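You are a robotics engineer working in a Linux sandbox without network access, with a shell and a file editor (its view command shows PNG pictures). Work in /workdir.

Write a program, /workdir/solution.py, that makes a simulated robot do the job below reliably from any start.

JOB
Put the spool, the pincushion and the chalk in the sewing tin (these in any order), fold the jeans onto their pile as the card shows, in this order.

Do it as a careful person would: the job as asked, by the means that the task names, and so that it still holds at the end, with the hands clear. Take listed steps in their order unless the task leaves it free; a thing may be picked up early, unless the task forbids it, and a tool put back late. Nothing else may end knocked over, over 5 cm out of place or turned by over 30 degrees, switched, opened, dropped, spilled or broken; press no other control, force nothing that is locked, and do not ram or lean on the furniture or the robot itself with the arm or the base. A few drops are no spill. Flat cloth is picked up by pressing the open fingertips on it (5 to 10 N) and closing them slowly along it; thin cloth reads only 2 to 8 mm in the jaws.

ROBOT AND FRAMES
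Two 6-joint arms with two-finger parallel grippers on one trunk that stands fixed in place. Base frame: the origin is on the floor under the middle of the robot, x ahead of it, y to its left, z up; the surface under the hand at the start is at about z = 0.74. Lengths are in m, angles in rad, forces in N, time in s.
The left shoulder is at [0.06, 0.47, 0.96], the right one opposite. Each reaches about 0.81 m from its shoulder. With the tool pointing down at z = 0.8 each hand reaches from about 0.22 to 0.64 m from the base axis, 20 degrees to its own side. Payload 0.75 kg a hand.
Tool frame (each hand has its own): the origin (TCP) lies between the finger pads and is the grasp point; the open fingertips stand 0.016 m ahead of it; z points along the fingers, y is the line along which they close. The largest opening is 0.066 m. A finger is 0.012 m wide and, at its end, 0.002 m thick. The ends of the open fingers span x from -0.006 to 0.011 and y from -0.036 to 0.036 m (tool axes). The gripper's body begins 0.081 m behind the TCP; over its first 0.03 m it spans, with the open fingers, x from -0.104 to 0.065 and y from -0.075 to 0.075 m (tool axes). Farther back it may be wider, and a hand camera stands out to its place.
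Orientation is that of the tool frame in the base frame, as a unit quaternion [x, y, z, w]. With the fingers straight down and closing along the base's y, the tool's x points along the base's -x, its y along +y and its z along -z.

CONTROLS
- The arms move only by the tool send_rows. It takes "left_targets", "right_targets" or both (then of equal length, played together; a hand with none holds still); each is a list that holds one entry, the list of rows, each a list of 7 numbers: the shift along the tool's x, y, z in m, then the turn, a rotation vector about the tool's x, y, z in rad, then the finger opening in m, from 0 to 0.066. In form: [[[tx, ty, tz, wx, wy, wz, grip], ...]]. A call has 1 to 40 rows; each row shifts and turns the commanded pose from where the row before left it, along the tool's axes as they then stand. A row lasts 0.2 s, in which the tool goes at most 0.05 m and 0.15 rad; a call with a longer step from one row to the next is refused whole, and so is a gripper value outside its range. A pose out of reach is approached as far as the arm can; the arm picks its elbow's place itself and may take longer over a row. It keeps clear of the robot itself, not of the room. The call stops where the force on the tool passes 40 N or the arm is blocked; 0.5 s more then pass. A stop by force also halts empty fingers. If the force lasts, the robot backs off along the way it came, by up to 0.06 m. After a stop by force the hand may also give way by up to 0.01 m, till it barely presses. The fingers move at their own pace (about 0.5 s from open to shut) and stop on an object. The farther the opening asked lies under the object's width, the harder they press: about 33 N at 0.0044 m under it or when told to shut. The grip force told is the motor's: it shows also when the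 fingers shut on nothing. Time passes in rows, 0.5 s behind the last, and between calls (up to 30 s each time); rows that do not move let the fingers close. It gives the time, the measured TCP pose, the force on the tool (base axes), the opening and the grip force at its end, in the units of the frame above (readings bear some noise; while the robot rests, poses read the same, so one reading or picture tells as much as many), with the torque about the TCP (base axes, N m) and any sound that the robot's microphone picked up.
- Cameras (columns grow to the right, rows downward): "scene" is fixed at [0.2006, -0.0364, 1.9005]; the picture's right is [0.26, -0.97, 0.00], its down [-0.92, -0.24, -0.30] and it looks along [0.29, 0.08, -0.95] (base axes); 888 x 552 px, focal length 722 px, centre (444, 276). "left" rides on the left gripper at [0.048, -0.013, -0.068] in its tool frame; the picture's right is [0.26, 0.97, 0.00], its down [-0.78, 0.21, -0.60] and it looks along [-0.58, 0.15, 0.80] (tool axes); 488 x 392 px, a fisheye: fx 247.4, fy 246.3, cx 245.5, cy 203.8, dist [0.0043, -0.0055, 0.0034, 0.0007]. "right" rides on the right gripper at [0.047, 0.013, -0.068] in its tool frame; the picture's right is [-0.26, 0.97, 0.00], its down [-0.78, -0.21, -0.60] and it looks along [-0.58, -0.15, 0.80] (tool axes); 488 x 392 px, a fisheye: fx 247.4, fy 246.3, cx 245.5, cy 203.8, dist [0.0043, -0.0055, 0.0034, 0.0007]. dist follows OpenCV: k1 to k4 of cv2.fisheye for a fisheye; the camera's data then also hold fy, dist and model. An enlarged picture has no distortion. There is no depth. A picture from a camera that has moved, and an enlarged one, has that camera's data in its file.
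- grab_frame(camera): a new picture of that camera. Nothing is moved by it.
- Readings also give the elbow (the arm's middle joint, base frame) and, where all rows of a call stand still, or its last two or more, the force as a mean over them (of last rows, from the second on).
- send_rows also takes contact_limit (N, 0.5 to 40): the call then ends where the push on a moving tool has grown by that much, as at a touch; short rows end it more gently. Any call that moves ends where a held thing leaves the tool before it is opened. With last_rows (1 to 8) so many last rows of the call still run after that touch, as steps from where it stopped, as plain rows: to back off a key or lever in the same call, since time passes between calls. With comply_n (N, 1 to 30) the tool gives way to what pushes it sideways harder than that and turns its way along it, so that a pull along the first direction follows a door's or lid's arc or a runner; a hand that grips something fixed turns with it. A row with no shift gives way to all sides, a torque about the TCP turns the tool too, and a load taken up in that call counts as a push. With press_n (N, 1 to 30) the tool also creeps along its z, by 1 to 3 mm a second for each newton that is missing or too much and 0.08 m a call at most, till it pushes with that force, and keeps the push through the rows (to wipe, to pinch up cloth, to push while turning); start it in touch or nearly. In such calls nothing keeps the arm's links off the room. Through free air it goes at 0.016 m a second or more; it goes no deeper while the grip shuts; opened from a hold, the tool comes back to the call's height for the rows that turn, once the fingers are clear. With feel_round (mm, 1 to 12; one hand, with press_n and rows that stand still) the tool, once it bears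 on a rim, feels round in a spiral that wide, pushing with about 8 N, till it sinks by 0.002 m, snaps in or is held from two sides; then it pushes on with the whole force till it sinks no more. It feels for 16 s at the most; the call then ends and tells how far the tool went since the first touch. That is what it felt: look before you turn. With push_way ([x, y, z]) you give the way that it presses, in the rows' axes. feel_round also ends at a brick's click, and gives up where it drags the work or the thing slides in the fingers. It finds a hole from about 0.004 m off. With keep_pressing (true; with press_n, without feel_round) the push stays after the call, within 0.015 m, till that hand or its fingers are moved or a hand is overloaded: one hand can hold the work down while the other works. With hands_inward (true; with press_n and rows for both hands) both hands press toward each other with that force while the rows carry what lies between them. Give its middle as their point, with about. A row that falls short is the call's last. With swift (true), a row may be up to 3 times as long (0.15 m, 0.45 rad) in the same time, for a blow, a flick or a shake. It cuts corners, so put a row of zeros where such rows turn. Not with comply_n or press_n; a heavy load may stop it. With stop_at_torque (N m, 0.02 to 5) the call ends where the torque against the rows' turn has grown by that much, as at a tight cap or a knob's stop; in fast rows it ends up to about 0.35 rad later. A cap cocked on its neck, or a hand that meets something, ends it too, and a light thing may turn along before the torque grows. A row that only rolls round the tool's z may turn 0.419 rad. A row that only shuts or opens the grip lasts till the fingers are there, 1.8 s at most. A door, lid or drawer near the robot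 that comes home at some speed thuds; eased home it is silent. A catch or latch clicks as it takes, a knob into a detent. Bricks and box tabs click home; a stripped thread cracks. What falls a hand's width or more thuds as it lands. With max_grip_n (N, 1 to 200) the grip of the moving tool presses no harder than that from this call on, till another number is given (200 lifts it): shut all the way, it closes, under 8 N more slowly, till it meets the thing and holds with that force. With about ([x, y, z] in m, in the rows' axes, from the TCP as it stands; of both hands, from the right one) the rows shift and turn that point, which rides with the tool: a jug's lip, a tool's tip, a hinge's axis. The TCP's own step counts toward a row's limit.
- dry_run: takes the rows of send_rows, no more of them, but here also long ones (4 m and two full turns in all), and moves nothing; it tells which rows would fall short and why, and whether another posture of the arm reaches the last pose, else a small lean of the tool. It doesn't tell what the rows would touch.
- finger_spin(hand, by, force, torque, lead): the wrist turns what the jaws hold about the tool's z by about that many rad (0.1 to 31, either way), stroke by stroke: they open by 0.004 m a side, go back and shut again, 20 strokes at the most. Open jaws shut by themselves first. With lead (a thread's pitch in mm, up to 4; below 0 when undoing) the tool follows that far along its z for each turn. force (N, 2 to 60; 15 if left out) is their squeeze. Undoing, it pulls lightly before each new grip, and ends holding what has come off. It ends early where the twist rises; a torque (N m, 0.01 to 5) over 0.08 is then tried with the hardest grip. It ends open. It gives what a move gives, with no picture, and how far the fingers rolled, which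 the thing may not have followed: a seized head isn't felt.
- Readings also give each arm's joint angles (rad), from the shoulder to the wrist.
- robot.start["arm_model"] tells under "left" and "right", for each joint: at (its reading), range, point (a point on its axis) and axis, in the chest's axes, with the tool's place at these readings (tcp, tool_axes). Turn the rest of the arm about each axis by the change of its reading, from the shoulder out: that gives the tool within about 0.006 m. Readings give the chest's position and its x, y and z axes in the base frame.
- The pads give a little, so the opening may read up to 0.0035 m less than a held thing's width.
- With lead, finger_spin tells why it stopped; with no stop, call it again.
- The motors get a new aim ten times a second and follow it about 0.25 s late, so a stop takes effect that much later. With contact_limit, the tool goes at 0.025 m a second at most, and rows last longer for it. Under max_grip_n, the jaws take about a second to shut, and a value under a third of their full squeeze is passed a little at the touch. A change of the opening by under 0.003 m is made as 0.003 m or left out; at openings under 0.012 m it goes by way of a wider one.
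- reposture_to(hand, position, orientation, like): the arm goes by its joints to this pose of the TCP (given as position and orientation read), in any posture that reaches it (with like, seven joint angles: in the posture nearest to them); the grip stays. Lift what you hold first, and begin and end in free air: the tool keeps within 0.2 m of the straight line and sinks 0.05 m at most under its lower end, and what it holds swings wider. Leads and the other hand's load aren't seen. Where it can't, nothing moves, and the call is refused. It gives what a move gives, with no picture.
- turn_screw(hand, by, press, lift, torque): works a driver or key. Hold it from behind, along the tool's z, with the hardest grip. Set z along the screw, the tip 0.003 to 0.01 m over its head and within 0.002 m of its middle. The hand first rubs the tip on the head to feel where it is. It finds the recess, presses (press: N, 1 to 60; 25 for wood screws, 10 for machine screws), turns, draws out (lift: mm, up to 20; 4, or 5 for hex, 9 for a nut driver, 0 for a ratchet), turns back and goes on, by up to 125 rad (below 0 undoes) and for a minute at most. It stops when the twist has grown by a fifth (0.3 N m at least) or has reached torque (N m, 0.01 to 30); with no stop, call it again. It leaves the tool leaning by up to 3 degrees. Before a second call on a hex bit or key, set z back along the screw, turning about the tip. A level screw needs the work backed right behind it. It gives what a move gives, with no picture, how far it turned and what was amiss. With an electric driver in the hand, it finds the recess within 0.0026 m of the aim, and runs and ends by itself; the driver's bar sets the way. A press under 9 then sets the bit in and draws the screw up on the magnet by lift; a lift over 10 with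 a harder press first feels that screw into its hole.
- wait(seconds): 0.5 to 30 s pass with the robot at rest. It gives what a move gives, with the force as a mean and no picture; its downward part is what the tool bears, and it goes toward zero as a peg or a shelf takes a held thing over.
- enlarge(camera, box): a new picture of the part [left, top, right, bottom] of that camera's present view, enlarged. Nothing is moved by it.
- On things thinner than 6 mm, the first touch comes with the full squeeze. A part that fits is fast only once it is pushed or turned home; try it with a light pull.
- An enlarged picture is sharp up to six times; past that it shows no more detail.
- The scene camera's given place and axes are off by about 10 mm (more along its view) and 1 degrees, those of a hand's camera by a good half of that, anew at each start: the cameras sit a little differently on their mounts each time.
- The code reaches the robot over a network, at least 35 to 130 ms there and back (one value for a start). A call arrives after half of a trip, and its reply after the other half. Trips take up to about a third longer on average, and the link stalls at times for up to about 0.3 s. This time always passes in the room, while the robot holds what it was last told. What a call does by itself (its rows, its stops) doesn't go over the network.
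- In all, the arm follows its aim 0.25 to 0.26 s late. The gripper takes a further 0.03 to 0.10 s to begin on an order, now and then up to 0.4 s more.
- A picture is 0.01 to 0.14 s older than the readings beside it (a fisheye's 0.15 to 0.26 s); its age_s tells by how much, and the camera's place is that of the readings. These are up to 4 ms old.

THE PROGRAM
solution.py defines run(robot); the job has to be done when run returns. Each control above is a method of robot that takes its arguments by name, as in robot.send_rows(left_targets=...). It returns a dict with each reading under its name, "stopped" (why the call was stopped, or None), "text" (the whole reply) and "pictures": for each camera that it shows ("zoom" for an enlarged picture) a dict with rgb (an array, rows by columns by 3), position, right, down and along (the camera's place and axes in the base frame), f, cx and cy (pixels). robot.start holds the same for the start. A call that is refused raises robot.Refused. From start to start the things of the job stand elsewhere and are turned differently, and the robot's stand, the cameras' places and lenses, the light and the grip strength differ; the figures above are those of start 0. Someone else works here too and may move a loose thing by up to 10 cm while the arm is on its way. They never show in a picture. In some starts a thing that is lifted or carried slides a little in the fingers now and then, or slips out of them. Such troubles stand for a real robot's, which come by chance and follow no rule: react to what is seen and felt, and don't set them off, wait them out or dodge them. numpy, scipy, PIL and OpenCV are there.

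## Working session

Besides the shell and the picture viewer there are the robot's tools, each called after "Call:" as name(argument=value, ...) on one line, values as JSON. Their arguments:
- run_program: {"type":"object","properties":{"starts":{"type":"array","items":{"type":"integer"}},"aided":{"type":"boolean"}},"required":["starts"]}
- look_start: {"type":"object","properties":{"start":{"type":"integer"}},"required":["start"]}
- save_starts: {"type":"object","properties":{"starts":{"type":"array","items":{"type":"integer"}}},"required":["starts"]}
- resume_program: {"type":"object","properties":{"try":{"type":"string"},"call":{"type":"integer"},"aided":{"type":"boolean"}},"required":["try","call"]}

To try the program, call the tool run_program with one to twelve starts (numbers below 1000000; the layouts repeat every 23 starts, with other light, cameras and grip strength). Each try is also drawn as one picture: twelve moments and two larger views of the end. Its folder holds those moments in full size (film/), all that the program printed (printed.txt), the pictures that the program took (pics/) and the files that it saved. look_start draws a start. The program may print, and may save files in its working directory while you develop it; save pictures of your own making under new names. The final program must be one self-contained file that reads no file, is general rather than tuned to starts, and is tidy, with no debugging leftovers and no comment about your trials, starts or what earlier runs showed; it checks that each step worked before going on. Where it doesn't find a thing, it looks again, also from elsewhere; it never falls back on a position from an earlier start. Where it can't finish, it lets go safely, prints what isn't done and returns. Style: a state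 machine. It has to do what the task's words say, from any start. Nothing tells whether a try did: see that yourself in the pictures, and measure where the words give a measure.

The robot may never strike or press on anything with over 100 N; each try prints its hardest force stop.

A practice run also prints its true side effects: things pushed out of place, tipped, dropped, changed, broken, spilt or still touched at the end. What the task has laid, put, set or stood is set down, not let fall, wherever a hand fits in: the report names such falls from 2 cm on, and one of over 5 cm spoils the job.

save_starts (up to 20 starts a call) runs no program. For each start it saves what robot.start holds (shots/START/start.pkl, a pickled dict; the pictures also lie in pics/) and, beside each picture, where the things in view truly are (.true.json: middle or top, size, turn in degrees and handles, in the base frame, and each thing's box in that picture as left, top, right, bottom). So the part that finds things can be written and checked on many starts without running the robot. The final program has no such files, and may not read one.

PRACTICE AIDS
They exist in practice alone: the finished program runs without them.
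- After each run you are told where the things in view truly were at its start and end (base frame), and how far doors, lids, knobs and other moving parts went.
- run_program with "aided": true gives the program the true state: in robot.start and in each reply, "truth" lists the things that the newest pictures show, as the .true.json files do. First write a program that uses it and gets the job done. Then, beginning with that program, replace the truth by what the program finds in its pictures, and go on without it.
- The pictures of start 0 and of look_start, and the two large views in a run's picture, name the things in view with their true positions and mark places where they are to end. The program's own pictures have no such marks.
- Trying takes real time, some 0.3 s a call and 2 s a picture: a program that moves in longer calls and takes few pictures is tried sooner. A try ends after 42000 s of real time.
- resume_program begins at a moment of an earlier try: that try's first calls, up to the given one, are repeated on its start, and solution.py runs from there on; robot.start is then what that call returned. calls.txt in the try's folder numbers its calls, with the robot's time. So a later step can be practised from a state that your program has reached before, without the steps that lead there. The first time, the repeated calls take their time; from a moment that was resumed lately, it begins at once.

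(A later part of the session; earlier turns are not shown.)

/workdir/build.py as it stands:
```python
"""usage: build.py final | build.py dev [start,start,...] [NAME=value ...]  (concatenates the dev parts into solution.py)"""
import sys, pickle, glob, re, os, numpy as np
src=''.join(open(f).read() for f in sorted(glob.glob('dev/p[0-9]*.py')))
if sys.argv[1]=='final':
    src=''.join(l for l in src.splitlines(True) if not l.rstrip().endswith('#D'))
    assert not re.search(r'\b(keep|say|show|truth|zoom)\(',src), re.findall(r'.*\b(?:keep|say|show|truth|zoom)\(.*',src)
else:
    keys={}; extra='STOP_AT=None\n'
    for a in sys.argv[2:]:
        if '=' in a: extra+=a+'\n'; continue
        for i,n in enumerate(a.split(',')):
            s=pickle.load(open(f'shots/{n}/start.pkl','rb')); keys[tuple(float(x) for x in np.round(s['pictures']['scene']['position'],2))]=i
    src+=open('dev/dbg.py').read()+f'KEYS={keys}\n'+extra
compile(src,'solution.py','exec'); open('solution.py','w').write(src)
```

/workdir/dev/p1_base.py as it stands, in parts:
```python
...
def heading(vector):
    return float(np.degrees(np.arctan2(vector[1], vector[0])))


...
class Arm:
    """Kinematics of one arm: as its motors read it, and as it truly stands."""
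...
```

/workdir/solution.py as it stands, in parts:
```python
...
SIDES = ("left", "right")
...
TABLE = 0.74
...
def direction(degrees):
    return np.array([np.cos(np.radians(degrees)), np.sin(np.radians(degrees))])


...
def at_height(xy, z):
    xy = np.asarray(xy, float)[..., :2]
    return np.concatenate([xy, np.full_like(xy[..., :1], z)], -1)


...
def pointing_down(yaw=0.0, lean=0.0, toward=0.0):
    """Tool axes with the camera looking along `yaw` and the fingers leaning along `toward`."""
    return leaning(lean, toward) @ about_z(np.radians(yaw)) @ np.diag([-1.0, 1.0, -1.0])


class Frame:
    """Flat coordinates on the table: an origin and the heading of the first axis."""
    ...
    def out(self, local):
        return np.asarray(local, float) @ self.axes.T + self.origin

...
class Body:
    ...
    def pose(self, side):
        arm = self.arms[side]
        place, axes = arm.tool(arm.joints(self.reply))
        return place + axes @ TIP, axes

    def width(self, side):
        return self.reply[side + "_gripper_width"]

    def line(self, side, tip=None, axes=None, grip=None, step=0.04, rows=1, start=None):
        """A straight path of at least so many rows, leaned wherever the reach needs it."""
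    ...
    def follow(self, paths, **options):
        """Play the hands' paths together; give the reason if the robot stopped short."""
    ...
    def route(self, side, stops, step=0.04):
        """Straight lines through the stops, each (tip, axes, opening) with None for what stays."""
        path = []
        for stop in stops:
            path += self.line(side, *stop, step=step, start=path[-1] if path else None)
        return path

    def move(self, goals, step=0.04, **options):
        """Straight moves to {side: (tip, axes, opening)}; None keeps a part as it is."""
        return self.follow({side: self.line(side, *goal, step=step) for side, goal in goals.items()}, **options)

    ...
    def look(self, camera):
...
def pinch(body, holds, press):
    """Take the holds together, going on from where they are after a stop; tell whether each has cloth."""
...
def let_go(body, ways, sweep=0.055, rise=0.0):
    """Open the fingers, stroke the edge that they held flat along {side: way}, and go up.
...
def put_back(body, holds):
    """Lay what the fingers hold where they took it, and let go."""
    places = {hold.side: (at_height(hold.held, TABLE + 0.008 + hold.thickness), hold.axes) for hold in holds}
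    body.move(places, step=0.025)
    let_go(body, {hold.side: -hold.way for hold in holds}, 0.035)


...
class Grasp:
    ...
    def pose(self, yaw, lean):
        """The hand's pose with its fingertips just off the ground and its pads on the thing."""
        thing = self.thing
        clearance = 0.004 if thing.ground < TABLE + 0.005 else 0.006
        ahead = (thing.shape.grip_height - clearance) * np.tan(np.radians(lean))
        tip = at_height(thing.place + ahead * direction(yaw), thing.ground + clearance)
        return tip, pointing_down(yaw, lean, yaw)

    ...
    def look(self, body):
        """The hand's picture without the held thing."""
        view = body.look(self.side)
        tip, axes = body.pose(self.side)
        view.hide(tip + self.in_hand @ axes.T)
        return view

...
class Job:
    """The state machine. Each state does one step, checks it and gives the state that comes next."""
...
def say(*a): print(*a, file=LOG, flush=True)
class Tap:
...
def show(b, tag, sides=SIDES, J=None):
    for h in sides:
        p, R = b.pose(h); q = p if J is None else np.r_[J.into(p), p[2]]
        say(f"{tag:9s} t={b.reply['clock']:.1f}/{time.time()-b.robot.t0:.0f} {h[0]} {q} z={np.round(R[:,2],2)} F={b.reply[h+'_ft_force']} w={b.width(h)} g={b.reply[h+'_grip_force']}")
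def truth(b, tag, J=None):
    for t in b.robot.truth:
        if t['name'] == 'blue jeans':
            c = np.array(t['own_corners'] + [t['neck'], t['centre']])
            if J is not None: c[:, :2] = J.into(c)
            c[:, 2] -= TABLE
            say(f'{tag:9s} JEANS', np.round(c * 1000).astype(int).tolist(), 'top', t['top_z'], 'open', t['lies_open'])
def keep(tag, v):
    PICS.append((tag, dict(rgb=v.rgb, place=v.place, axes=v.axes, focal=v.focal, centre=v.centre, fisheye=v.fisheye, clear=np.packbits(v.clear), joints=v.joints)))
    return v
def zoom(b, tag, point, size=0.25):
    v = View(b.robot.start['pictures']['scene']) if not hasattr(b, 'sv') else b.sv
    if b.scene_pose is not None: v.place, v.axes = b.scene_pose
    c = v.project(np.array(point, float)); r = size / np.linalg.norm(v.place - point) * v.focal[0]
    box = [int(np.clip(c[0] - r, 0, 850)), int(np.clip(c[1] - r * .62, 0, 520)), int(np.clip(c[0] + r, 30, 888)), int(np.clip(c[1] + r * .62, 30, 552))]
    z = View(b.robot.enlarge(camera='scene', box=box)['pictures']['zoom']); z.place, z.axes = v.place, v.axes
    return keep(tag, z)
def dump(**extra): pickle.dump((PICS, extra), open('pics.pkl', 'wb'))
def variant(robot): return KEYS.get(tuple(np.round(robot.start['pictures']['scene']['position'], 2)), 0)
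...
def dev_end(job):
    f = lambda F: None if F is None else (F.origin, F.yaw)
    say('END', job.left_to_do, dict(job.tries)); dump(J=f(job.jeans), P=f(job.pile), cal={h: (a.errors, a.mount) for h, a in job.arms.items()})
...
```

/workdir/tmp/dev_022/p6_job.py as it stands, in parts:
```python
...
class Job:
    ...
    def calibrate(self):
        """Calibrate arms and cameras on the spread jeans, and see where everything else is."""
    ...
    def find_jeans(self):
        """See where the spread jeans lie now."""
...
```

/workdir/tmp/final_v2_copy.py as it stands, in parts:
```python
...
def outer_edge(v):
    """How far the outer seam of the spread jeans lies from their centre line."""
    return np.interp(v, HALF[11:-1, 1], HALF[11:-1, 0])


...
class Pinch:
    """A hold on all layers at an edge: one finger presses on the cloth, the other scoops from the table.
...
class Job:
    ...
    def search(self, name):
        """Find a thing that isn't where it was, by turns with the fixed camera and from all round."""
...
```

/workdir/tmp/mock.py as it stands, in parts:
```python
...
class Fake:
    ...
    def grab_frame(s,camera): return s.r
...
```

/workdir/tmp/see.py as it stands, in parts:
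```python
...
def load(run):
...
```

View /workdir/tmp/t.png

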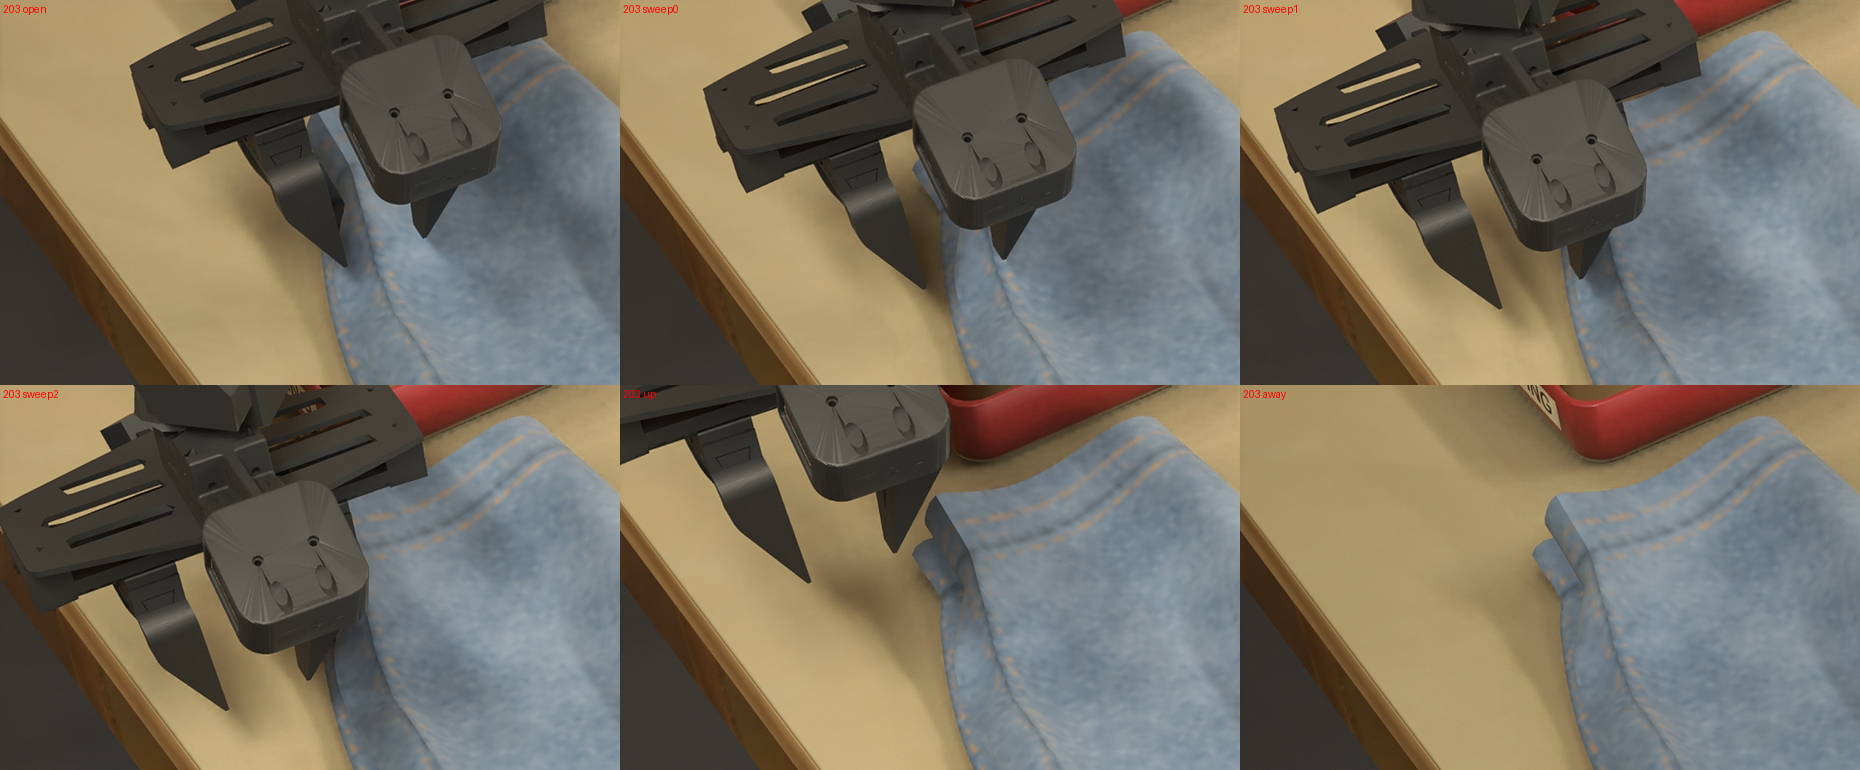

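```bash
cd /workdir && cat > tmp/x_tuck.py <<'E'
def run(robot):
    robot = Tap(robot); robot.start = dict(robot.start)
    robot.start['pictures'] = {c: robot.grab_frame(camera=c)['pictures'][c] for c in ('left', 'right', 'scene')}
    job = Job(robot); b = job.body; J = job.jeans = Frame((0.4555, -0.268), 2.4)
    for h in SIDES: job.arms[h].grip = 0.0
    job.arms['left'].errors[6:9] = 0.008, 0.002, -0.015
    job.arms['right'].errors[6:9] = 0.0, 0.0, -0.015
    try:
        def snap(tag):
            b.move({'left': (at_height(b.pose('left')[0], 0.84),)}); b.move({'left': ((0.26, 0.42, 0.9),)})
            zoom(b, tag, (0.33, 0.33, 0.76), 0.13); truth(b, tag, J)
        let_go(b, {s: direction(J.yaw + 180) for s in SIDES})
        go(b, J, snap)
    finally: dump()
    print(''.join(l for l in open('log.txt') if not l.startswith('open')))
def pat(b, J, u, v, yaw, force=10, opening=0.03):
    ax = pointing_down(J.yaw + yaw)
    b.follow({'left': b.route('left', [(at_height(J.out((u, v)), TABLE + h), ax, opening) for h in (0.09, 0.04)], step=0.03)})
    b.follow({'left': b.line('left', rows=10)}, press_n=force); show(b, 'pat', ['left'], J)
def stroke(b, J, a, c, z, yaw=-90, opening=0.03):
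    ax = pointing_down(J.yaw + yaw)
    b.follow({'left': b.route('left', [(at_height(J.out(a), TABLE + 0.09), ax, opening), (at_height(J.out(a), TABLE + z),), (at_height(J.out(c), TABLE + z),)], step=0.025)}); show(b, 'stroke', ['left'], J)
E
cat > tmp/x1.py <<'E'
def go(b, J, snap):
    snap('before')
    stroke(b, J, (-0.06, 0.625), (-0.17, 0.625), 0.022); snap('stroke22')
    stroke(b, J, (-0.06, 0.625), (-0.17, 0.625), 0.015); snap('stroke15')
    pat(b, J, -0.1, 0.625, -90); snap('pat')
E
python3 build.py dev && cat tmp/x_tuck.py tmp/x1.py >> solution.py
```

```text
(no output)
```

Call:
resume_program(try="022_start203", call=159, aided=true)

```text
start 203: the program ran to its end; ended at 226 s after 21 calls; force stops 0; side effects: none; picture: runs/026_start203/film.png
truly, at the start (base frame, m): spool middle [0.59, 0.405, 0.76], turned -88.0 degrees; sewing tin top [0.43, 0.47, 0.744], turned -90.0 degrees; pincushion middle [0.625, -0.382, 0.757], turned -45.0 degrees; chalk middle [0.549, 0.575, 0.75], turned 96.0 degrees; blue jeans middle [0.442, 0.051, 0.744], its own corners (two of the hem, then the upper outer ends) [[0.268, -0.276, 0.749], [0.643, -0.26, 0.749], [0.556, 0.38, 0.748], [0.305, 0.369, 0.751]], the middle of its top edge [0.429, 0.376, 0.742], 100% lying open; folded jeans middle [0.407, -0.451, 0.779], turned -96.0 degrees; folded jeans middle [0.404, -0.446, 0.753], turned -99.0 degrees; sewing tin middle [0.43, 0.47, 0.757], turned -90.0 degrees
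truly, at the end (base frame, m): spool middle [0.445, 0.463, 0.764], turned -79.0 degrees; sewing tin top [0.435, 0.469, 0.744], turned -89.0 degrees; pincushion middle [0.386, 0.464, 0.761], turned 48.0 degrees; chalk middle [0.49, 0.461, 0.754], turned 8.0 degrees; blue jeans middle [0.333, 0.048, 0.748], its own corners (two of the hem, then the upper outer ends) [[0.266, -0.276, 0.747], [0.281, -0.257, 0.77], [0.306, 0.362, 0.778], [0.304, 0.37, 0.748]], the middle of its top edge [0.423, 0.375, 0.752], 51% lying open; sewing tin middle [0.435, 0.469, 0.757], turned -89.0 degrees; folded jeans middle [0.404, -0.446, 0.753], turned -99.0 degrees; folded jeans middle [0.407, -0.451, 0.779], turned -96.0 degrees
before    JEANS [[-190, 0, 8], [-169, 18, 30], [-114, 630, 44], [-124, 644, 8], [-3, 643, 10], [-108, 321, 8]] top 0.784 open 0.51
stroke    t=210.7/30 l [-0.1731  0.6255  0.7629] z=[ 0. -0. -1.] F=[4.7, -2.9, -2.6] w=0.029 g=0.1
stroke22  JEANS [[-190, 0, 8], [-171, 18, 30], [-119, 634, 41], [-125, 644, 8], [-4, 644, 11], [-108, 321, 8]] top 0.781 open 0.51
stroke    t=216.5/42 l [-0.1682  0.6267  0.7559] z=[-0.01  0.   -1.  ] F=[5.1, -2.2, -3.5] w=0.029 g=0.0
stroke15  JEANS [[-190, 0, 7], [-174, 18, 30], [-123, 636, 39], [-125, 644, 8], [-6, 644, 12], [-109, 321, 8]] top 0.779 open 0.51
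pat       t=223.7/55 l [-0.1024  0.627   0.7444] z=[-0.01  0.01 -1.  ] F=[1.3, -0.9, 3.1] w=0.029 g=0.2
pat       JEANS [[-190, 0, 7], [-174, 18, 30], [-123, 636, 38], [-125, 644, 8], [-6, 644, 12], [-109, 321, 8]] top 0.778 open 0.51
```

```bash
cd /workdir && python3 tmp/see.py 4 480 "026/203:before,stroke22,stroke15,pat"
```

```text
(no output)
```

View /workdir/tmp/t.png

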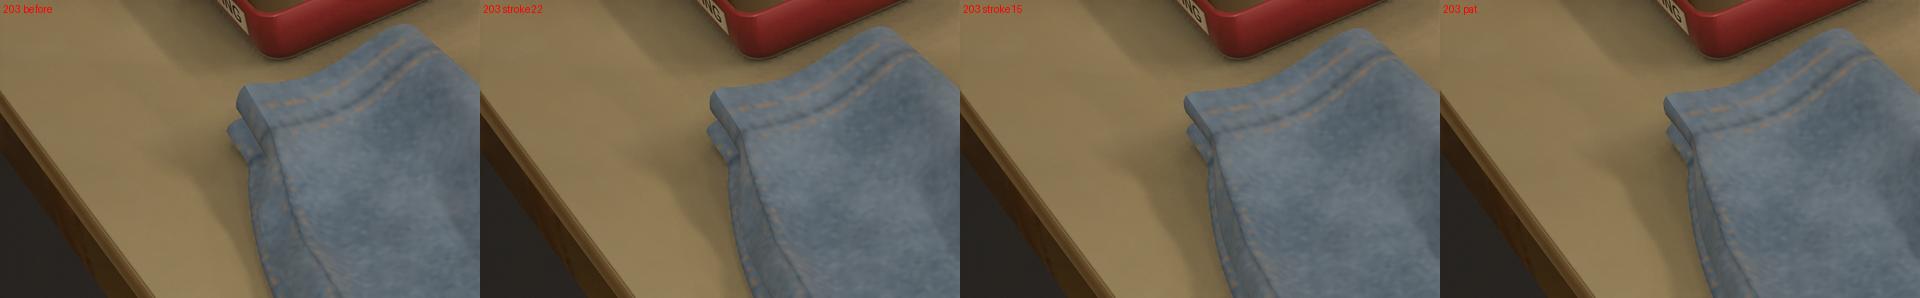

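```bash
cd /workdir && cat > tmp/corners.py <<'E'
import sys,glob,re,ast
for run in sys.argv[1:]:
  for d in sorted(glob.glob(f'runs/{run}_start*'), key=lambda s:int(s.split('start')[1])):
    L=open(d+'/log.txt').read().split('\n')
    g=lambda tag:[ast.literal_eval(l[l.index('[['):l.index(']]')+2]) for l in L if l.startswith(tag) and 'JEANS' in l]
    w=lambda tag,h:[float(re.search(r' w=(\S+)',l)[1])*1000 for l in L if re.match(tag+r' +t=\S+ '+h,l)]
    a,e,f=g('Lapex'),g('ends'),g('final')
    if not(a and e): continue
    print(d[5:].replace('start',''),'wL %.1f %.1f wR %.1f %.1f'%(w('pinch','l')[0],w('Lapex','l')[0],w('pinch','r')[0],w('Lapex','r')[0]),'apex',a[0][2],'waist',e[0][2],'hem',e[0][1],'final z',f and [c[2]-52 for c in f[-1][:4]])
E
python3 tmp/corners.py 015 019
```

```text
015_2 wL 4.0 4.0 wR 3.4 3.4 apex [18, 634, 127] waist [-127, 647, 23] hem [-194, 11, 23] final z [22, 10, 31, 43]
015_4 wL 4.0 4.0 wR 3.1 2.9 apex [24, 613, 135] waist [-136, 634, 17] hem [-207, 4, 16] final z [24, 14, 32, 42]
015_5 wL 3.9 3.9 wR 6.2 3.2 apex [26, 625, 127] waist [-129, 638, 21] hem [-203, 7, 15] final z [24, 21, 6, 31]
015_6 wL 4.4 4.4 wR 6.2 3.4 apex [39, 604, 126] waist [-133, 640, 21] hem [-201, 9, 18] final z [27, 12, 31, 40]
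015_7 wL 4.1 3.0 wR 6.0 3.2 apex [19, 631, 115] waist [-109, 637, 31] hem [-161, 4, 22] final z [22, 16, 28, 36]
015_9 wL 3.7 3.1 wR 6.5 6.1 apex [3, 628, 115] waist [-119, 635, 28] hem [-171, -2, 28] final z [27, 18, 31, 44]
015_12 wL 5.8 2.5 wR 3.4 3.4 apex [21, 624, 112] waist [-110, 630, 29] hem [-193, 1, 25] final z [26, 19, 32, 43]
015_13 wL 6.8 2.5 wR 4.9 3.4 apex [16, 631, 113] waist [-123, 639, 29] hem [-196, 8, 23] final z [25, 18, 29, 40]
015_15 wL 3.5 3.2 wR 6.0 3.2 apex [7, 633, 128] waist [-144, 639, 19] hem [-196, 7, 20] final z [25, 16, 33, 44]
015_17 wL 5.9 2.4 wR 3.5 3.5 apex [19, 623, 114] waist [-114, 633, 27] hem [-199, 4, 21] final z [25, 19, 32, 40]
015_18 wL 3.0 2.9 wR 4.4 4.2 apex [4, 625, 115] waist [-112, 635, 27] hem [-202, 2, 24] final z [25, 18, 29, 44]
015_21 wL 4.9 2.3 wR 6.0 3.7 apex [-3, 630, 118] waist [-131, 640, 28] hem [-201, 8, 23] final z [27, 21, 26, 42]
019_100 wL 2.6 2.4 wR 7.3 6.5 apex [13, 634, 112] waist [-111, 643, 31] hem [-178, 9, 26] final z [31, 15, 26, 35]
019_101 wL 4.3 2.7 wR 4.7 4.3 apex [13, 631, 116] waist [-118, 640, 29] hem [-172, 4, 24] final z [28, 14, 28, 35]
019_102 wL 3.4 3.1 wR 4.3 4.0 apex [17, 632, 123] waist [-136, 635, 20] hem [-206, 1, 25] final z [22, 17, 30, 39]
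019_103 wL 4.9 2.3 wR 5.8 3.2 apex [34, 617, 126] waist [-114, 639, 28] hem [-196, 12, 16] final z [20, 15, 23, 36]
019_104 wL 3.5 3.5 wR 5.0 4.5 apex [28, 624, 124] waist [-130, 636, 22] hem [-192, 5, 25] final z [26, 17, 30, 41]
019_105 wL 4.4 2.3 wR 4.2 4.4 apex [6, 634, 114] waist [-124, 640, 27] hem [-198, 7, 25] final z [25, 18, 29, 36]
019_106 wL 3.4 3.4 wR 5.6 2.9 apex [26, 622, 128] waist [-130, 633, 22] hem [-197, 8, 28] final z [24, 10, 31, 39]
019_107 wL 3.8 3.8 wR 4.6 4.6 apex [25, 627, 130] waist [-137, 642, 22] hem [-198, 12, 15] final z [28, 23, 27, 38]
019_108 wL 2.4 2.4 wR 4.8 4.8 apex [25, 619, 128] waist [-113, 635, 28] hem [-192, 17, 28] final z [24, 11, 26, 36]
019_109 wL 2.6 2.6 wR 3.8 3.5 apex [14, 629, 116] waist [-117, 637, 24] hem [-195, 6, 18] final z [25, 15, 29, 39]
019_110 wL 3.4 3.4 wR 5.5 3.4 apex [16, 621, 131] waist [-127, 641, 24] hem [-205, 8, 21] final z [29, 19, 27, 41]
019_111 wL 5.0 2.4 wR 4.8 4.8 apex [14, 632, 114] waist [-117, 638, 30] hem [-195, 10, 22] final z [24, 14, 28, 36]
```

```bash
cd /workdir && cat > tmp/hip.py <<'E'
import sys,glob,re,ast,numpy as np
rows=[]
for run in sys.argv[1:]:
  for d in sorted(glob.glob(f'runs/{run}_start*'), key=lambda s:int(s.split('start')[1])):
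    L=open(d+'/log.txt').read().split('\n')
    def g(tag,h='l'):
        l=[l for l in L if re.match(tag+r' +t=\S+ '+h,l)]
        if not l: return None
        m=re.search(r' [lr] \[(.*?)\] z=\[(.*?)\] F=(\[.*?\]) w=(\S+) g=(\S+)',l[0]); return np.fromstring(m[1],sep=' '),np.fromstring(m[2],sep=' '),np.array(eval(m[3])),float(m[4])*1000,float(m[5])
    if not g('Lapex'): continue
    n,p,c,a=g('near'),g('press'),g('pinch'),g('Lapex')
    e=[ast.literal_eval(l[l.index('[['):l.index(']]')+2]) for l in L if l.startswith('ends') and 'JEANS' in l]
    rows.append((a[3],f"{d[5:].replace('start',''):8s} w {c[3]:.1f} {a[3]:.1f} x {p[0][0]:.3f} z {p[0][2]*1000-740:.1f} {c[0][2]*1000-740:.1f} lean {p[1][0]:.2f} {c[1][0]:.2f} move {np.linalg.norm((c[0]-p[0])[:2])*1000:.0f} Fz {n[2][2]:.0f} {p[2][2]:.0f} {c[2][2]:.0f} waist {e and e[0][2]} hem {e and e[0][1]} wR {g('Lapex','r')[3]:.1f}"))
for r in sorted(rows): print(r[1])
E
python3 tmp/hip.py 015 019 | cut -c1-95; python3 - <<'E'
exec(''.join(l for f in sorted(__import__('glob').glob('/workdir/dev/p[1-5]*.py')) for l in open(f) if not l.rstrip().endswith('#D')))
import pickle,glob,json
for n in range(23):
    s=pickle.load(open(f'/workdir/shots/{n}/start.pkl','rb')); a=Arm('left',s)
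    t=[x for f in glob.glob(f'/workdir/shots/{n}/pics/*.true.json') for x in json.load(open(f)) if x['name']=='blue jeans'][0]
    c=np.array(t['own_corners'])[:,:2]; J=Frame((c[0]+c[1])/2,heading(c[1]-c[0])); hip=J.out((outer_edge(.55),.55)); o=[]
    for tilt in (3,6,9,12):
        try: h=Pinch(a,hip,J.yaw+195,0.028,tilt,0.008); o.append((h.twist,round(float(np.degrees(np.arcsin(abs(h.axes[2,0])))))))
        except Failed: o.append(None)
    print(n,hip.round(3),o)
E
```

```text
015_21   w 4.9 2.3 x 0.616 z 0.8 0.8 lean 0.00 0.02 move 22 Fz 3 7 10 waist [-131, 640, 28] hem
019_103  w 4.9 2.3 x 0.647 z 2.2 3.3 lean 0.08 0.11 move 20 Fz 3 8 9 waist [-114, 639, 28] hem 
019_105  w 4.4 2.3 x 0.574 z -0.2 0.4 lean -0.05 -0.03 move 21 Fz 3 5 9 waist [-124, 640, 27] h
015_17   w 5.9 2.4 x 0.583 z -0.8 0.5 lean -0.05 -0.04 move 20 Fz 3 12 8 waist [-114, 633, 27] 
019_100  w 2.6 2.4 x 0.568 z -0.9 0.3 lean -0.05 -0.03 move 22 Fz 2 5 9 waist [-111, 643, 31] h
019_108  w 2.4 2.4 x 0.652 z 2.3 3.0 lean 0.13 0.16 move 16 Fz 3 9 10 waist [-113, 635, 28] hem
019_111  w 5.0 2.4 x 0.582 z -0.8 -0.2 lean -0.04 -0.03 move 21 Fz 2 7 10 waist [-117, 638, 30]
015_12   w 5.8 2.5 x 0.578 z 0.5 1.6 lean -0.05 -0.03 move 21 Fz 2 8 9 waist [-110, 630, 29] he
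015_13   w 6.8 2.5 x 0.574 z -2.1 0.3 lean -0.05 -0.04 move 21 Fz 2 11 8 waist [-123, 639, 29] 
019_109  w 2.6 2.6 x 0.587 z 0.4 0.5 lean -0.04 -0.02 move 21 Fz 3 8 9 waist [-117, 637, 24] he
019_101  w 4.3 2.7 x 0.563 z -0.4 0.0 lean -0.04 -0.02 move 21 Fz 1 8 9 waist [-118, 640, 29] h
015_18   w 3.0 2.9 x 0.578 z 1.1 1.2 lean 0.01 0.03 move 17 Fz 2 7 8 waist [-112, 635, 27] hem 
015_7    w 4.1 3.0 x 0.554 z -2.2 0.2 lean -0.05 -0.04 move 23 Fz 2 8 9 waist [-109, 637, 31] h
015_9    w 3.7 3.1 x 0.562 z -1.2 0.4 lean -0.04 -0.02 move 21 Fz 3 6 9 waist [-119, 635, 28] h
019_102  w 3.4 3.1 x 0.565 z -0.8 -0.3 lean -0.06 -0.04 move 22 Fz 3 12 9 waist [-136, 635, 20]
015_15   w 3.5 3.2 x 0.623 z -0.1 0.4 lean 0.02 0.04 move 20 Fz 2 6 8 waist [-144, 639, 19] hem
019_106  w 3.4 3.4 x 0.611 z -0.5 0.4 lean -0.03 -0.01 move 21 Fz 2 11 10 waist [-130, 633, 22]
019_110  w 3.4 3.4 x 0.576 z 0.7 1.8 lean -0.00 0.02 move 18 Fz 3 10 9 waist [-127, 641, 24] he
019_104  w 3.5 3.5 x 0.576 z -0.2 0.1 lean -0.05 -0.04 move 23 Fz 3 7 8 waist [-130, 636, 22] h
019_107  w 3.8 3.8 x 0.622 z -0.2 0.4 lean 0.01 0.03 move 21 Fz 2 9 9 waist [-137, 642, 22] hem
015_5    w 3.9 3.9 x 0.587 z -1.0 -0.5 lean -0.05 -0.03 move 21 Fz 2 8 8 waist [-129, 638, 21] 
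015_2    w 4.0 4.0 x 0.567 z -0.2 0.4 lean -0.05 -0.04 move 22 Fz 2 10 9 waist [-127, 647, 23] 
015_4    w 4.0 4.0 x 0.629 z 3.4 4.9 lean 0.11 0.15 move 16 Fz 4 9 10 waist [-136, 634, 17] hem
015_6    w 4.4 4.4 x 0.617 z 2.8 3.5 lean 0.11 0.14 move 15 Fz 5 9 9 waist [-133, 640, 21] hem Traceback (most recent call last):
  File "<stdin>", line 5, in <module>
TypeError: string indices must be integers, not 'str'
```

```bash
cd /workdir && cat > tmp/x_hip.py <<'E'
VARIANTS = [(0.028, 3, 6), (0.028, 11, 6), (0.037, 3, 6), (0.037, 12, 9), (0.02, 3, 6), (0.028, 3, 11)]
def run(robot):
    k = variant(robot); robot = Tap(robot); job = Job(robot); b = job.body
    try:
        job.calibrate()
        for i in range(6):
            n = (k + i * (1, 5)[k // 6]) % 6; depth, tilt, press = VARIANTS[n]
            job.tries.clear(); job.find_jeans(); J = job.jeans
            b.move({'right': ((0.34, -0.44, 0.99), pointing_down())})
            try: h = Pinch(job.arms['left'], J.out((outer_edge(0.55), 0.55)), J.yaw + 195, depth, tilt, 0.008)
            except Failed: say('RES', n, i, 'unreachable'); continue
            pinch(b, [h], press); w0 = b.width('left')
            p = b.route('left', [(at_height(h.held + 0.025 * h.way, TABLE + 0.05),), (at_height(h.held + 0.04 * h.way, TABLE + 0.07),)], step=0.03)
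            b.follow({'left': p + p[-1:]}); keep(f'hold{n}', b.look('left'))
            c = [t for t in robot.truth if t['name'] == 'blue jeans'][0]['own_corners'][2]
            say('RES', n, i, round(w0 * 1000, 1), round(b.width('left') * 1000, 1), b.reply['left_grip_force'], round((c[2] - b.pose('left')[0][2]) * 1000), h.twist, round(h.axes[0, 2], 2))
            if i < 5: put_back(b, [h])
    except Exception: say('FAILED', traceback.format_exc())
    finally: dev_end(job)
E
python3 build.py dev 0,1,2,3,5,7,9,12,13,17,19,21 && cat tmp/x_hip.py >> solution.py && grep -n "def find_jeans" -A8 dev/p6_job.py
```

```text
325:    def find_jeans(self):
326-        """See where the spread jeans lie now."""
327-        height = 0.26 + 0.02 * self.attempt("find the jeans spread out", 5)
328-        views = []
329-        for u in (-0.06, 0.08):
330-            places = {"left": self.jeans.out((u, 0.55)), "right": self.jeans.out((u, 0.1))}
331-            views += self.look_down(places, height).values()
332-        jeans, share = find_spread(views, self.jeans)
333-        say('   spread', self.jeans.into(jeans.origin), round(jeans.yaw - self.jeans.yaw, 1), round(share, 2)); [keep('spread', v) for v in views]  #D
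```

Call:
run_program(starts=[0,1,2,3,5,7,9,12,13,17,19,21], aided=true)

```text
start 0: the program ran to its end; ended at 142 s after 116 calls; force stops 0; side effects: kid jeans is still touched; picture: runs/027_start0/film.png
truly, at the start (base frame, m): spool middle [0.655, 0.392, 0.76], turned 26.0 degrees; sewing tin top [0.43, 0.42, 0.744], turned -90.0 degrees; pincushion middle [0.732, -0.372, 0.757], turned -79.0 degrees; chalk middle [0.565, 0.421, 0.75], turned -58.0 degrees; blue jeans middle [0.47, -0.003, 0.744], its own corners (two of the hem, then the upper outer ends) [[0.282, -0.323, 0.749], [0.658, -0.323, 0.749], [0.597, 0.321, 0.748], [0.346, 0.321, 0.751]], the middle of its top edge [0.47, 0.322, 0.742], 100% lying open; sewing tin middle [0.43, 0.42, 0.757], turned -90.0 degrees; folded jeans middle [0.407, -0.48, 0.779], turned -98.0 degrees; folded jeans middle [0.404, -0.476, 0.753], turned -100.0 degrees
truly, at the end (base frame, m): spool middle [0.655, 0.392, 0.76], turned 26.0 degrees; sewing tin top [0.43, 0.42, 0.744], turned -90.0 degrees; pincushion middle [0.732, -0.372, 0.757], turned -79.0 degrees; blue jeans middle [0.475, -0.007, 0.75], its own corners (two of the hem, then the upper outer ends) [[0.279, -0.319, 0.749], [0.657, -0.321, 0.748], [0.596, 0.261, 0.825], [0.375, 0.32, 0.75]], the middle of its top edge [0.498, 0.299, 0.755], 94% lying open; folded jeans middle [0.407, -0.48, 0.779], turned -98.0 degrees; folded jeans middle [0.404, -0.476, 0.753], turned -100.0 degrees; sewing tin middle [0.43, 0.42, 0.757], turned -90.0 degrees; folding card middle [0.823, -0.069, 0.873], turned -86.0 degrees

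start 1: the program ran to its end; ended at 143 s after 116 calls; force stops 0; side effects: kid jeans is still touched; picture: runs/027_start1/film.png
truly, at the start (base frame, m): spool middle [0.608, 0.542, 0.76], turned -22.0 degrees; sewing tin top [0.38, 0.42, 0.744], turned -90.0 degrees; pincushion middle [0.679, -0.387, 0.757], turned -131.0 degrees; chalk middle [0.628, 0.327, 0.75], turned -100.0 degrees; blue jeans middle [0.4, 0.003, 0.744], its own corners (two of the hem, then the upper outer ends) [[0.234, -0.328, 0.749], [0.609, -0.303, 0.749], [0.506, 0.335, 0.748], [0.255, 0.318, 0.751]], the middle of its top edge [0.379, 0.327, 0.742], 100% lying open; sewing tin middle [0.38, 0.42, 0.757], turned -90.0 degrees; folded jeans middle [0.418, -0.477, 0.779], turned -108.0 degrees; folded jeans middle [0.416, -0.472, 0.753], turned -111.0 degrees
truly, at the end (base frame, m): spool middle [0.608, 0.542, 0.76], turned -22.0 degrees; sewing tin top [0.38, 0.42, 0.744], turned -90.0 degrees; pincushion middle [0.679, -0.387, 0.757], turned -131.0 degrees; chalk middle [0.628, 0.327, 0.75], turned -100.0 degrees; blue jeans middle [0.398, 0.002, 0.749], its own corners (two of the hem, then the upper outer ends) [[0.233, -0.328, 0.749], [0.613, -0.3, 0.748], [0.481, 0.304, 0.824], [0.257, 0.318, 0.751]], the middle of its top edge [0.381, 0.325, 0.75], 95% lying open; folded jeans middle [0.418, -0.477, 0.779], turned -108.0 degrees; sewing tin middle [0.38, 0.42, 0.757], turned -90.0 degrees; folded jeans middle [0.416, -0.472, 0.753], turned -111.0 degrees; folding card middle [0.736, 0.027, 0.873], turned -83.0 degrees

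start 2: the program ran to its end; ended at 150 s after 116 calls; force stops 0; side effects: kid jeans is still touched; picture: runs/027_start2/film.png
truly, at the start (base frame, m): spool middle [0.599, 0.504, 0.76], turned -101.0 degrees; sewing tin top [0.38, 0.42, 0.744], turned -90.0 degrees; pincushion middle [0.686, -0.435, 0.757], turned -50.0 degrees; chalk middle [0.707, 0.311, 0.75], turned -4.0 degrees; blue jeans middle [0.42, -0.003, 0.744], its own corners (two of the hem, then the upper outer ends) [[0.232, -0.323, 0.749], [0.608, -0.323, 0.749], [0.547, 0.321, 0.748], [0.296, 0.321, 0.751]], the middle of its top edge [0.42, 0.322, 0.742], 100% lying open; folded jeans middle [0.383, -0.462, 0.779], turned -88.0 degrees; sewing tin middle [0.38, 0.42, 0.757], turned -90.0 degrees; folded jeans middle [0.377, -0.453, 0.753], turned -91.0 degrees
truly, at the end (base frame, m): spool middle [0.599, 0.504, 0.76], turned -101.0 degrees; sewing tin top [0.38, 0.42, 0.744], turned -90.0 degrees; pincushion middle [0.686, -0.435, 0.757], turned -50.0 degrees; chalk middle [0.707, 0.311, 0.75], turned -4.0 degrees; blue jeans middle [0.42, -0.004, 0.749], its own corners (two of the hem, then the upper outer ends) [[0.23, -0.321, 0.749], [0.611, -0.319, 0.749], [0.532, 0.287, 0.819], [0.305, 0.322, 0.751]], the middle of its top edge [0.429, 0.317, 0.752], 95% lying open; folded jeans middle [0.383, -0.462, 0.779], turned -88.0 degrees; folded jeans middle [0.377, -0.453, 0.753], turned -91.0 degrees; sewing tin middle [0.38, 0.42, 0.757], turned -90.0 degrees; folding card middle [0.727, 0.0, 0.873], turned -92.0 degrees

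start 3: the program ran to its end; ended at 151 s after 118 calls; force stops 0; side effects: kid jeans is still touched; picture: runs/027_start3/film.png
truly, at the start (base frame, m): spool middle [0.697, 0.389, 0.76], turned -179.0 degrees; sewing tin top [0.43, 0.42, 0.744], turned -90.0 degrees; pincushion middle [0.632, -0.401, 0.757], turned -120.0 degrees; chalk middle [0.608, 0.535, 0.75], turned 17.0 degrees; blue jeans middle [0.47, -0.003, 0.744], its own corners (two of the hem, then the upper outer ends) [[0.282, -0.323, 0.749], [0.658, -0.323, 0.749], [0.597, 0.321, 0.748], [0.346, 0.321, 0.751]], the middle of its top edge [0.47, 0.322, 0.742], 100% lying open; sewing tin middle [0.43, 0.42, 0.757], turned -90.0 degrees
truly, at the end (base frame, m): spool middle [0.697, 0.389, 0.76], turned -179.0 degrees; sewing tin top [0.43, 0.42, 0.744], turned -90.0 degrees; pincushion middle [0.632, -0.401, 0.757], turned -120.0 degrees; chalk middle [0.608, 0.535, 0.75], turned 17.0 degrees; blue jeans middle [0.468, -0.004, 0.75], its own corners (two of the hem, then the upper outer ends) [[0.281, -0.322, 0.749], [0.658, -0.321, 0.749], [0.568, 0.286, 0.83], [0.352, 0.321, 0.751]], the middle of its top edge [0.476, 0.318, 0.751], 94% lying open; folded jeans middle [0.412, -0.443, 0.779], turned -82.0 degrees; sewing tin middle [0.43, 0.42, 0.757], turned -90.0 degrees; folded jeans middle [0.401, -0.437, 0.753], turned -84.0 degrees; folding card middle [0.792, -0.114, 0.873], turned -90.0 degrees

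start 5: the program ran to its end; ended at 148 s after 116 calls; force stops 0; side effects: kid jeans is still touched; picture: runs/027_start5/film.png
truly, at the start (base frame, m): spool middle [0.558, 0.435, 0.76], turned -76.0 degrees; sewing tin top [0.43, 0.47, 0.744], turned -90.0 degrees; pincushion middle [0.716, -0.302, 0.757], turned 96.0 degrees; chalk middle [0.651, 0.449, 0.75], turned 43.0 degrees; blue jeans middle [0.443, 0.038, 0.744], its own corners (two of the hem, then the upper outer ends) [[0.253, -0.28, 0.749], [0.628, -0.283, 0.749], [0.573, 0.361, 0.748], [0.321, 0.363, 0.751]], the middle of its top edge [0.445, 0.363, 0.742], 100% lying open; sewing tin middle [0.43, 0.47, 0.757], turned -90.0 degrees
truly, at the end (base frame, m): spool middle [0.558, 0.435, 0.76], turned -76.0 degrees; sewing tin top [0.43, 0.47, 0.744], turned -90.0 degrees; pincushion middle [0.716, -0.302, 0.757], turned 96.0 degrees; chalk middle [0.651, 0.449, 0.75], turned 43.0 degrees; blue jeans middle [0.441, 0.036, 0.751], its own corners (two of the hem, then the upper outer ends) [[0.252, -0.279, 0.749], [0.631, -0.28, 0.749], [0.545, 0.325, 0.836], [0.329, 0.363, 0.752]], the middle of its top edge [0.452, 0.355, 0.756], 94% lying open; folded jeans middle [0.398, -0.424, 0.779], turned -80.0 degrees; folding card middle [0.763, 0.153, 0.873], turned -92.0 degrees; folded jeans middle [0.388, -0.42, 0.753], turned -82.0 degrees; sewing tin middle [0.43, 0.47, 0.757], turned -90.0 degrees

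start 7: the program ran to its end; ended at 145 s after 116 calls; force stops 0; side effects: kid jeans is still touched; picture: runs/027_start7/film.png
truly, at the start (base frame, m): spool middle [0.6, 0.322, 0.76], turned -35.0 degrees; sewing tin top [0.38, 0.47, 0.744], turned -90.0 degrees; pincushion middle [0.559, -0.502, 0.757], turned -132.0 degrees; chalk middle [0.632, 0.473, 0.75], turned 89.0 degrees; blue jeans middle [0.392, 0.057, 0.744], its own corners (two of the hem, then the upper outer ends) [[0.185, -0.25, 0.749], [0.56, -0.273, 0.749], [0.539, 0.373, 0.748], [0.288, 0.388, 0.751]], the middle of its top edge [0.412, 0.382, 0.742], 100% lying open; sewing tin middle [0.38, 0.47, 0.757], turned -90.0 degrees
truly, at the end (base frame, m): spool middle [0.6, 0.322, 0.76], turned -35.0 degrees; sewing tin top [0.38, 0.47, 0.744], turned -90.0 degrees; pincushion middle [0.559, -0.502, 0.757], turned -132.0 degrees; chalk middle [0.632, 0.473, 0.75], turned 89.0 degrees; blue jeans middle [0.39, 0.057, 0.748], its own corners (two of the hem, then the upper outer ends) [[0.184, -0.25, 0.749], [0.562, -0.269, 0.749], [0.513, 0.353, 0.819], [0.291, 0.388, 0.751]], the middle of its top edge [0.415, 0.38, 0.748], 96% lying open; folded jeans middle [0.374, -0.386, 0.779], turned -87.0 degrees; sewing tin middle [0.38, 0.47, 0.757], turned -90.0 degrees; folded jeans middle [0.366, -0.377, 0.753], turned -90.0 degrees; folding card middle [0.721, -0.061, 0.873], turned -93.0 degrees

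start 9: the program ran to its end; ended at 141 s after 117 calls; force stops 0; side effects: kid jeans is still touched; picture: runs/027_start9/film.png
truly, at the start (base frame, m): spool middle [0.719, 0.279, 0.76], turned 6.0 degrees; sewing tin top [0.454, 0.423, 0.744], turned 174.0 degrees; pincushion middle [0.664, -0.418, 0.757], turned 123.0 degrees; chalk middle [0.587, 0.427, 0.75], turned 76.0 degrees; blue jeans middle [0.402, -0.038, 0.744], its own corners (two of the hem, then the upper outer ends) [[0.201, -0.349, 0.749], [0.576, -0.365, 0.749], [0.543, 0.281, 0.748], [0.292, 0.291, 0.751]], the middle of its top edge [0.415, 0.287, 0.742], 100% lying open; folded jeans middle [0.388, -0.543, 0.779], turned -70.0 degrees; folded jeans middle [0.377, -0.541, 0.753], turned -73.0 degrees; sewing tin middle [0.454, 0.423, 0.757], turned 174.0 degrees
truly, at the end (base frame, m): spool middle [0.719, 0.279, 0.76], turned 6.0 degrees; sewing tin top [0.454, 0.423, 0.744], turned 174.0 degrees; pincushion middle [0.664, -0.418, 0.757], turned 123.0 degrees; chalk middle [0.587, 0.427, 0.75], turned 76.0 degrees; blue jeans middle [0.399, -0.037, 0.749], its own corners (two of the hem, then the upper outer ends) [[0.2, -0.349, 0.749], [0.578, -0.359, 0.749], [0.518, 0.252, 0.817], [0.293, 0.291, 0.751]], the middle of its top edge [0.417, 0.285, 0.749], 95% lying open; folded jeans middle [0.388, -0.543, 0.779], turned -70.0 degrees; folded jeans middle [0.377, -0.541, 0.753], turned -73.0 degrees; sewing tin middle [0.454, 0.423, 0.757], turned 174.0 degrees; folding card middle [0.744, -0.005, 0.873], turned -99.0 degrees

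start 12: the program ran to its end; ended at 145 s after 116 calls; force stops 0; side effects: kid jeans is still touched; picture: runs/027_start12/film.png
truly, at the start (base frame, m): spool middle [0.588, 0.584, 0.76], turned 158.0 degrees; sewing tin top [0.43, 0.47, 0.744], turned -90.0 degrees; pincushion middle [0.689, -0.399, 0.757], turned 163.0 degrees; chalk middle [0.684, 0.404, 0.75], turned 78.0 degrees; blue jeans middle [0.435, 0.044, 0.744], its own corners (two of the hem, then the upper outer ends) [[0.248, -0.276, 0.749], [0.624, -0.275, 0.749], [0.561, 0.369, 0.748], [0.31, 0.367, 0.751]], the middle of its top edge [0.434, 0.369, 0.742], 100% lying open; sewing tin middle [0.43, 0.47, 0.757], turned -90.0 degrees
truly, at the end (base frame, m): spool middle [0.588, 0.584, 0.76], turned 158.0 degrees; sewing tin top [0.43, 0.47, 0.744], turned -90.0 degrees; pincushion middle [0.689, -0.399, 0.757], turned 163.0 degrees; chalk middle [0.684, 0.404, 0.75], turned 78.0 degrees; blue jeans middle [0.431, 0.043, 0.75], its own corners (two of the hem, then the upper outer ends) [[0.248, -0.276, 0.749], [0.628, -0.271, 0.749], [0.53, 0.338, 0.825], [0.311, 0.368, 0.751]], the middle of its top edge [0.435, 0.367, 0.749], 94% lying open; folded jeans middle [0.42, -0.415, 0.779], turned -99.0 degrees; sewing tin middle [0.43, 0.47, 0.757], turned -90.0 degrees; folded jeans middle [0.417, -0.412, 0.753], turned -102.0 degrees; folding card middle [0.821, 0.007, 0.873], turned -96.0 degrees

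start 13: the program ran to its end; ended at 143 s after 116 calls; force stops 0; side effects: kid jeans is still touched; picture: runs/027_start13/film.png
truly, at the start (base frame, m): spool middle [0.712, 0.314, 0.76], turned 145.0 degrees; sewing tin top [0.43, 0.42, 0.744], turned -90.0 degrees; pincushion middle [0.582, -0.417, 0.757], turned -112.0 degrees; chalk middle [0.626, 0.365, 0.75], turned -20.0 degrees; blue jeans middle [0.428, -0.002, 0.744], its own corners (two of the hem, then the upper outer ends) [[0.249, -0.327, 0.749], [0.624, -0.316, 0.749], [0.546, 0.326, 0.748], [0.295, 0.318, 0.751]], the middle of its top edge [0.419, 0.323, 0.742], 100% lying open; folded jeans middle [0.395, -0.502, 0.779], turned -79.0 degrees; folded jeans middle [0.384, -0.498, 0.753], turned -82.0 degrees; sewing tin middle [0.43, 0.42, 0.757], turned -90.0 degrees
truly, at the end (base frame, m): spool middle [0.712, 0.314, 0.76], turned 145.0 degrees; sewing tin top [0.43, 0.42, 0.744], turned -90.0 degrees; pincushion middle [0.582, -0.417, 0.757], turned -112.0 degrees; chalk middle [0.626, 0.365, 0.75], turned -20.0 degrees; blue jeans middle [0.426, -0.003, 0.751], its own corners (two of the hem, then the upper outer ends) [[0.248, -0.326, 0.749], [0.628, -0.311, 0.749], [0.527, 0.282, 0.82], [0.301, 0.319, 0.751]], the middle of its top edge [0.425, 0.318, 0.753], 93% lying open; folded jeans middle [0.395, -0.502, 0.779], turned -79.0 degrees; sewing tin middle [0.43, 0.42, 0.757], turned -90.0 degrees; folded jeans middle [0.384, -0.498, 0.753], turned -82.0 degrees; folding card middle [0.797, -0.02, 0.873], turned -93.0 degrees

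start 17: the program ran to its end; ended at 146 s after 116 calls; force stops 0; side effects: kid jeans is still touched; picture: runs/027_start17/film.png
truly, at the start (base frame, m): spool middle [0.57, 0.444, 0.76], turned 84.0 degrees; sewing tin top [0.38, 0.42, 0.744], turned -90.0 degrees; pincushion middle [0.658, -0.428, 0.757], turned -5.0 degrees; chalk middle [0.571, 0.372, 0.75], turned -139.0 degrees; blue jeans middle [0.444, 0.011, 0.744], its own corners (two of the hem, then the upper outer ends) [[0.264, -0.313, 0.749], [0.639, -0.304, 0.749], [0.564, 0.338, 0.748], [0.313, 0.332, 0.751]], the middle of its top edge [0.437, 0.336, 0.742], 100% lying open; folded jeans middle [0.405, -0.49, 0.779], turned -86.0 degrees; folded jeans middle [0.396, -0.48, 0.753], turned -89.0 degrees; sewing tin middle [0.38, 0.42, 0.757], turned -90.0 degrees
truly, at the end (base frame, m): sewing tin top [0.38, 0.42, 0.744], turned -90.0 degrees; pincushion middle [0.658, -0.428, 0.757], turned -5.0 degrees; chalk middle [0.571, 0.372, 0.75], turned -139.0 degrees; blue jeans middle [0.442, 0.01, 0.749], its own corners (two of the hem, then the upper outer ends) [[0.262, -0.312, 0.749], [0.642, -0.301, 0.749], [0.561, 0.297, 0.778], [0.318, 0.332, 0.752]], the middle of its top edge [0.442, 0.332, 0.747], 95% lying open; folded jeans middle [0.405, -0.49, 0.779], turned -86.0 degrees; folded jeans middle [0.396, -0.48, 0.753], turned -89.0 degrees; folding card middle [0.75, 0.041, 0.873], turned -84.0 degrees; sewing tin middle [0.38, 0.42, 0.757], turned -90.0 degrees

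start 19: the program ran to its end; ended at 149 s after 116 calls; force stops 0; side effects: kid jeans is still touched; picture: runs/027_start19/film.png
truly, at the start (base frame, m): spool middle [0.59, 0.405, 0.76], turned -88.0 degrees; sewing tin top [0.43, 0.47, 0.744], turned -90.0 degrees; pincushion middle [0.625, -0.382, 0.757], turned -45.0 degrees; chalk middle [0.549, 0.575, 0.75], turned 96.0 degrees; blue jeans middle [0.442, 0.051, 0.744], its own corners (two of the hem, then the upper outer ends) [[0.268, -0.276, 0.749], [0.643, -0.26, 0.749], [0.556, 0.38, 0.748], [0.305, 0.369, 0.751]], the middle of its top edge [0.429, 0.376, 0.742], 100% lying open; sewing tin middle [0.43, 0.47, 0.757], turned -90.0 degrees
truly, at the end (base frame, m): spool middle [0.59, 0.405, 0.76], turned -88.0 degrees; sewing tin top [0.43, 0.47, 0.744], turned -90.0 degrees; pincushion middle [0.625, -0.382, 0.757], turned -45.0 degrees; chalk middle [0.549, 0.575, 0.75], turned 96.0 degrees; blue jeans middle [0.439, 0.05, 0.75], its own corners (two of the hem, then the upper outer ends) [[0.267, -0.276, 0.749], [0.646, -0.256, 0.749], [0.533, 0.347, 0.824], [0.307, 0.37, 0.751]], the middle of its top edge [0.431, 0.372, 0.753], 95% lying open; folded jeans middle [0.407, -0.451, 0.779], turned -96.0 degrees; sewing tin middle [0.43, 0.47, 0.757], turned -90.0 degrees; folded jeans middle [0.404, -0.446, 0.753], turned -99.0 degrees; folding card middle [0.795, -0.05, 0.873], turned -91.0 degrees

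start 21: the program ran to its end; ended at 146 s after 116 calls; force stops 0; side effects: kid jeans is still touched; picture: runs/027_start21/film.png
truly, at the start (base frame, m): spool middle [0.577, 0.436, 0.76], turned 135.0 degrees; sewing tin top [0.43, 0.47, 0.744], turned -90.0 degrees; pincushion middle [0.653, -0.475, 0.757], turned -27.0 degrees; chalk middle [0.728, 0.518, 0.75], turned 100.0 degrees; blue jeans middle [0.446, 0.044, 0.744], its own corners (two of the hem, then the upper outer ends) [[0.243, -0.266, 0.749], [0.618, -0.284, 0.749], [0.589, 0.362, 0.748], [0.338, 0.374, 0.751]], the middle of its top edge [0.462, 0.369, 0.742], 100% lying open; sewing tin middle [0.43, 0.47, 0.757], turned -90.0 degrees
truly, at the end (base frame, m): sewing tin top [0.43, 0.47, 0.744], turned -90.0 degrees; pincushion middle [0.653, -0.475, 0.757], turned -27.0 degrees; chalk middle [0.728, 0.518, 0.75], turned 100.0 degrees; blue jeans middle [0.444, 0.043, 0.749], its own corners (two of the hem, then the upper outer ends) [[0.241, -0.265, 0.749], [0.621, -0.28, 0.749], [0.571, 0.329, 0.815], [0.344, 0.374, 0.75]], the middle of its top edge [0.468, 0.363, 0.75], 95% lying open; folded jeans middle [0.381, -0.401, 0.779], turned -95.0 degrees; folded jeans middle [0.378, -0.395, 0.753], turned -98.0 degrees; sewing tin middle [0.43, 0.47, 0.757], turned -90.0 degrees; folding card middle [0.816, 0.107, 0.873], turned -91.0 degrees
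```

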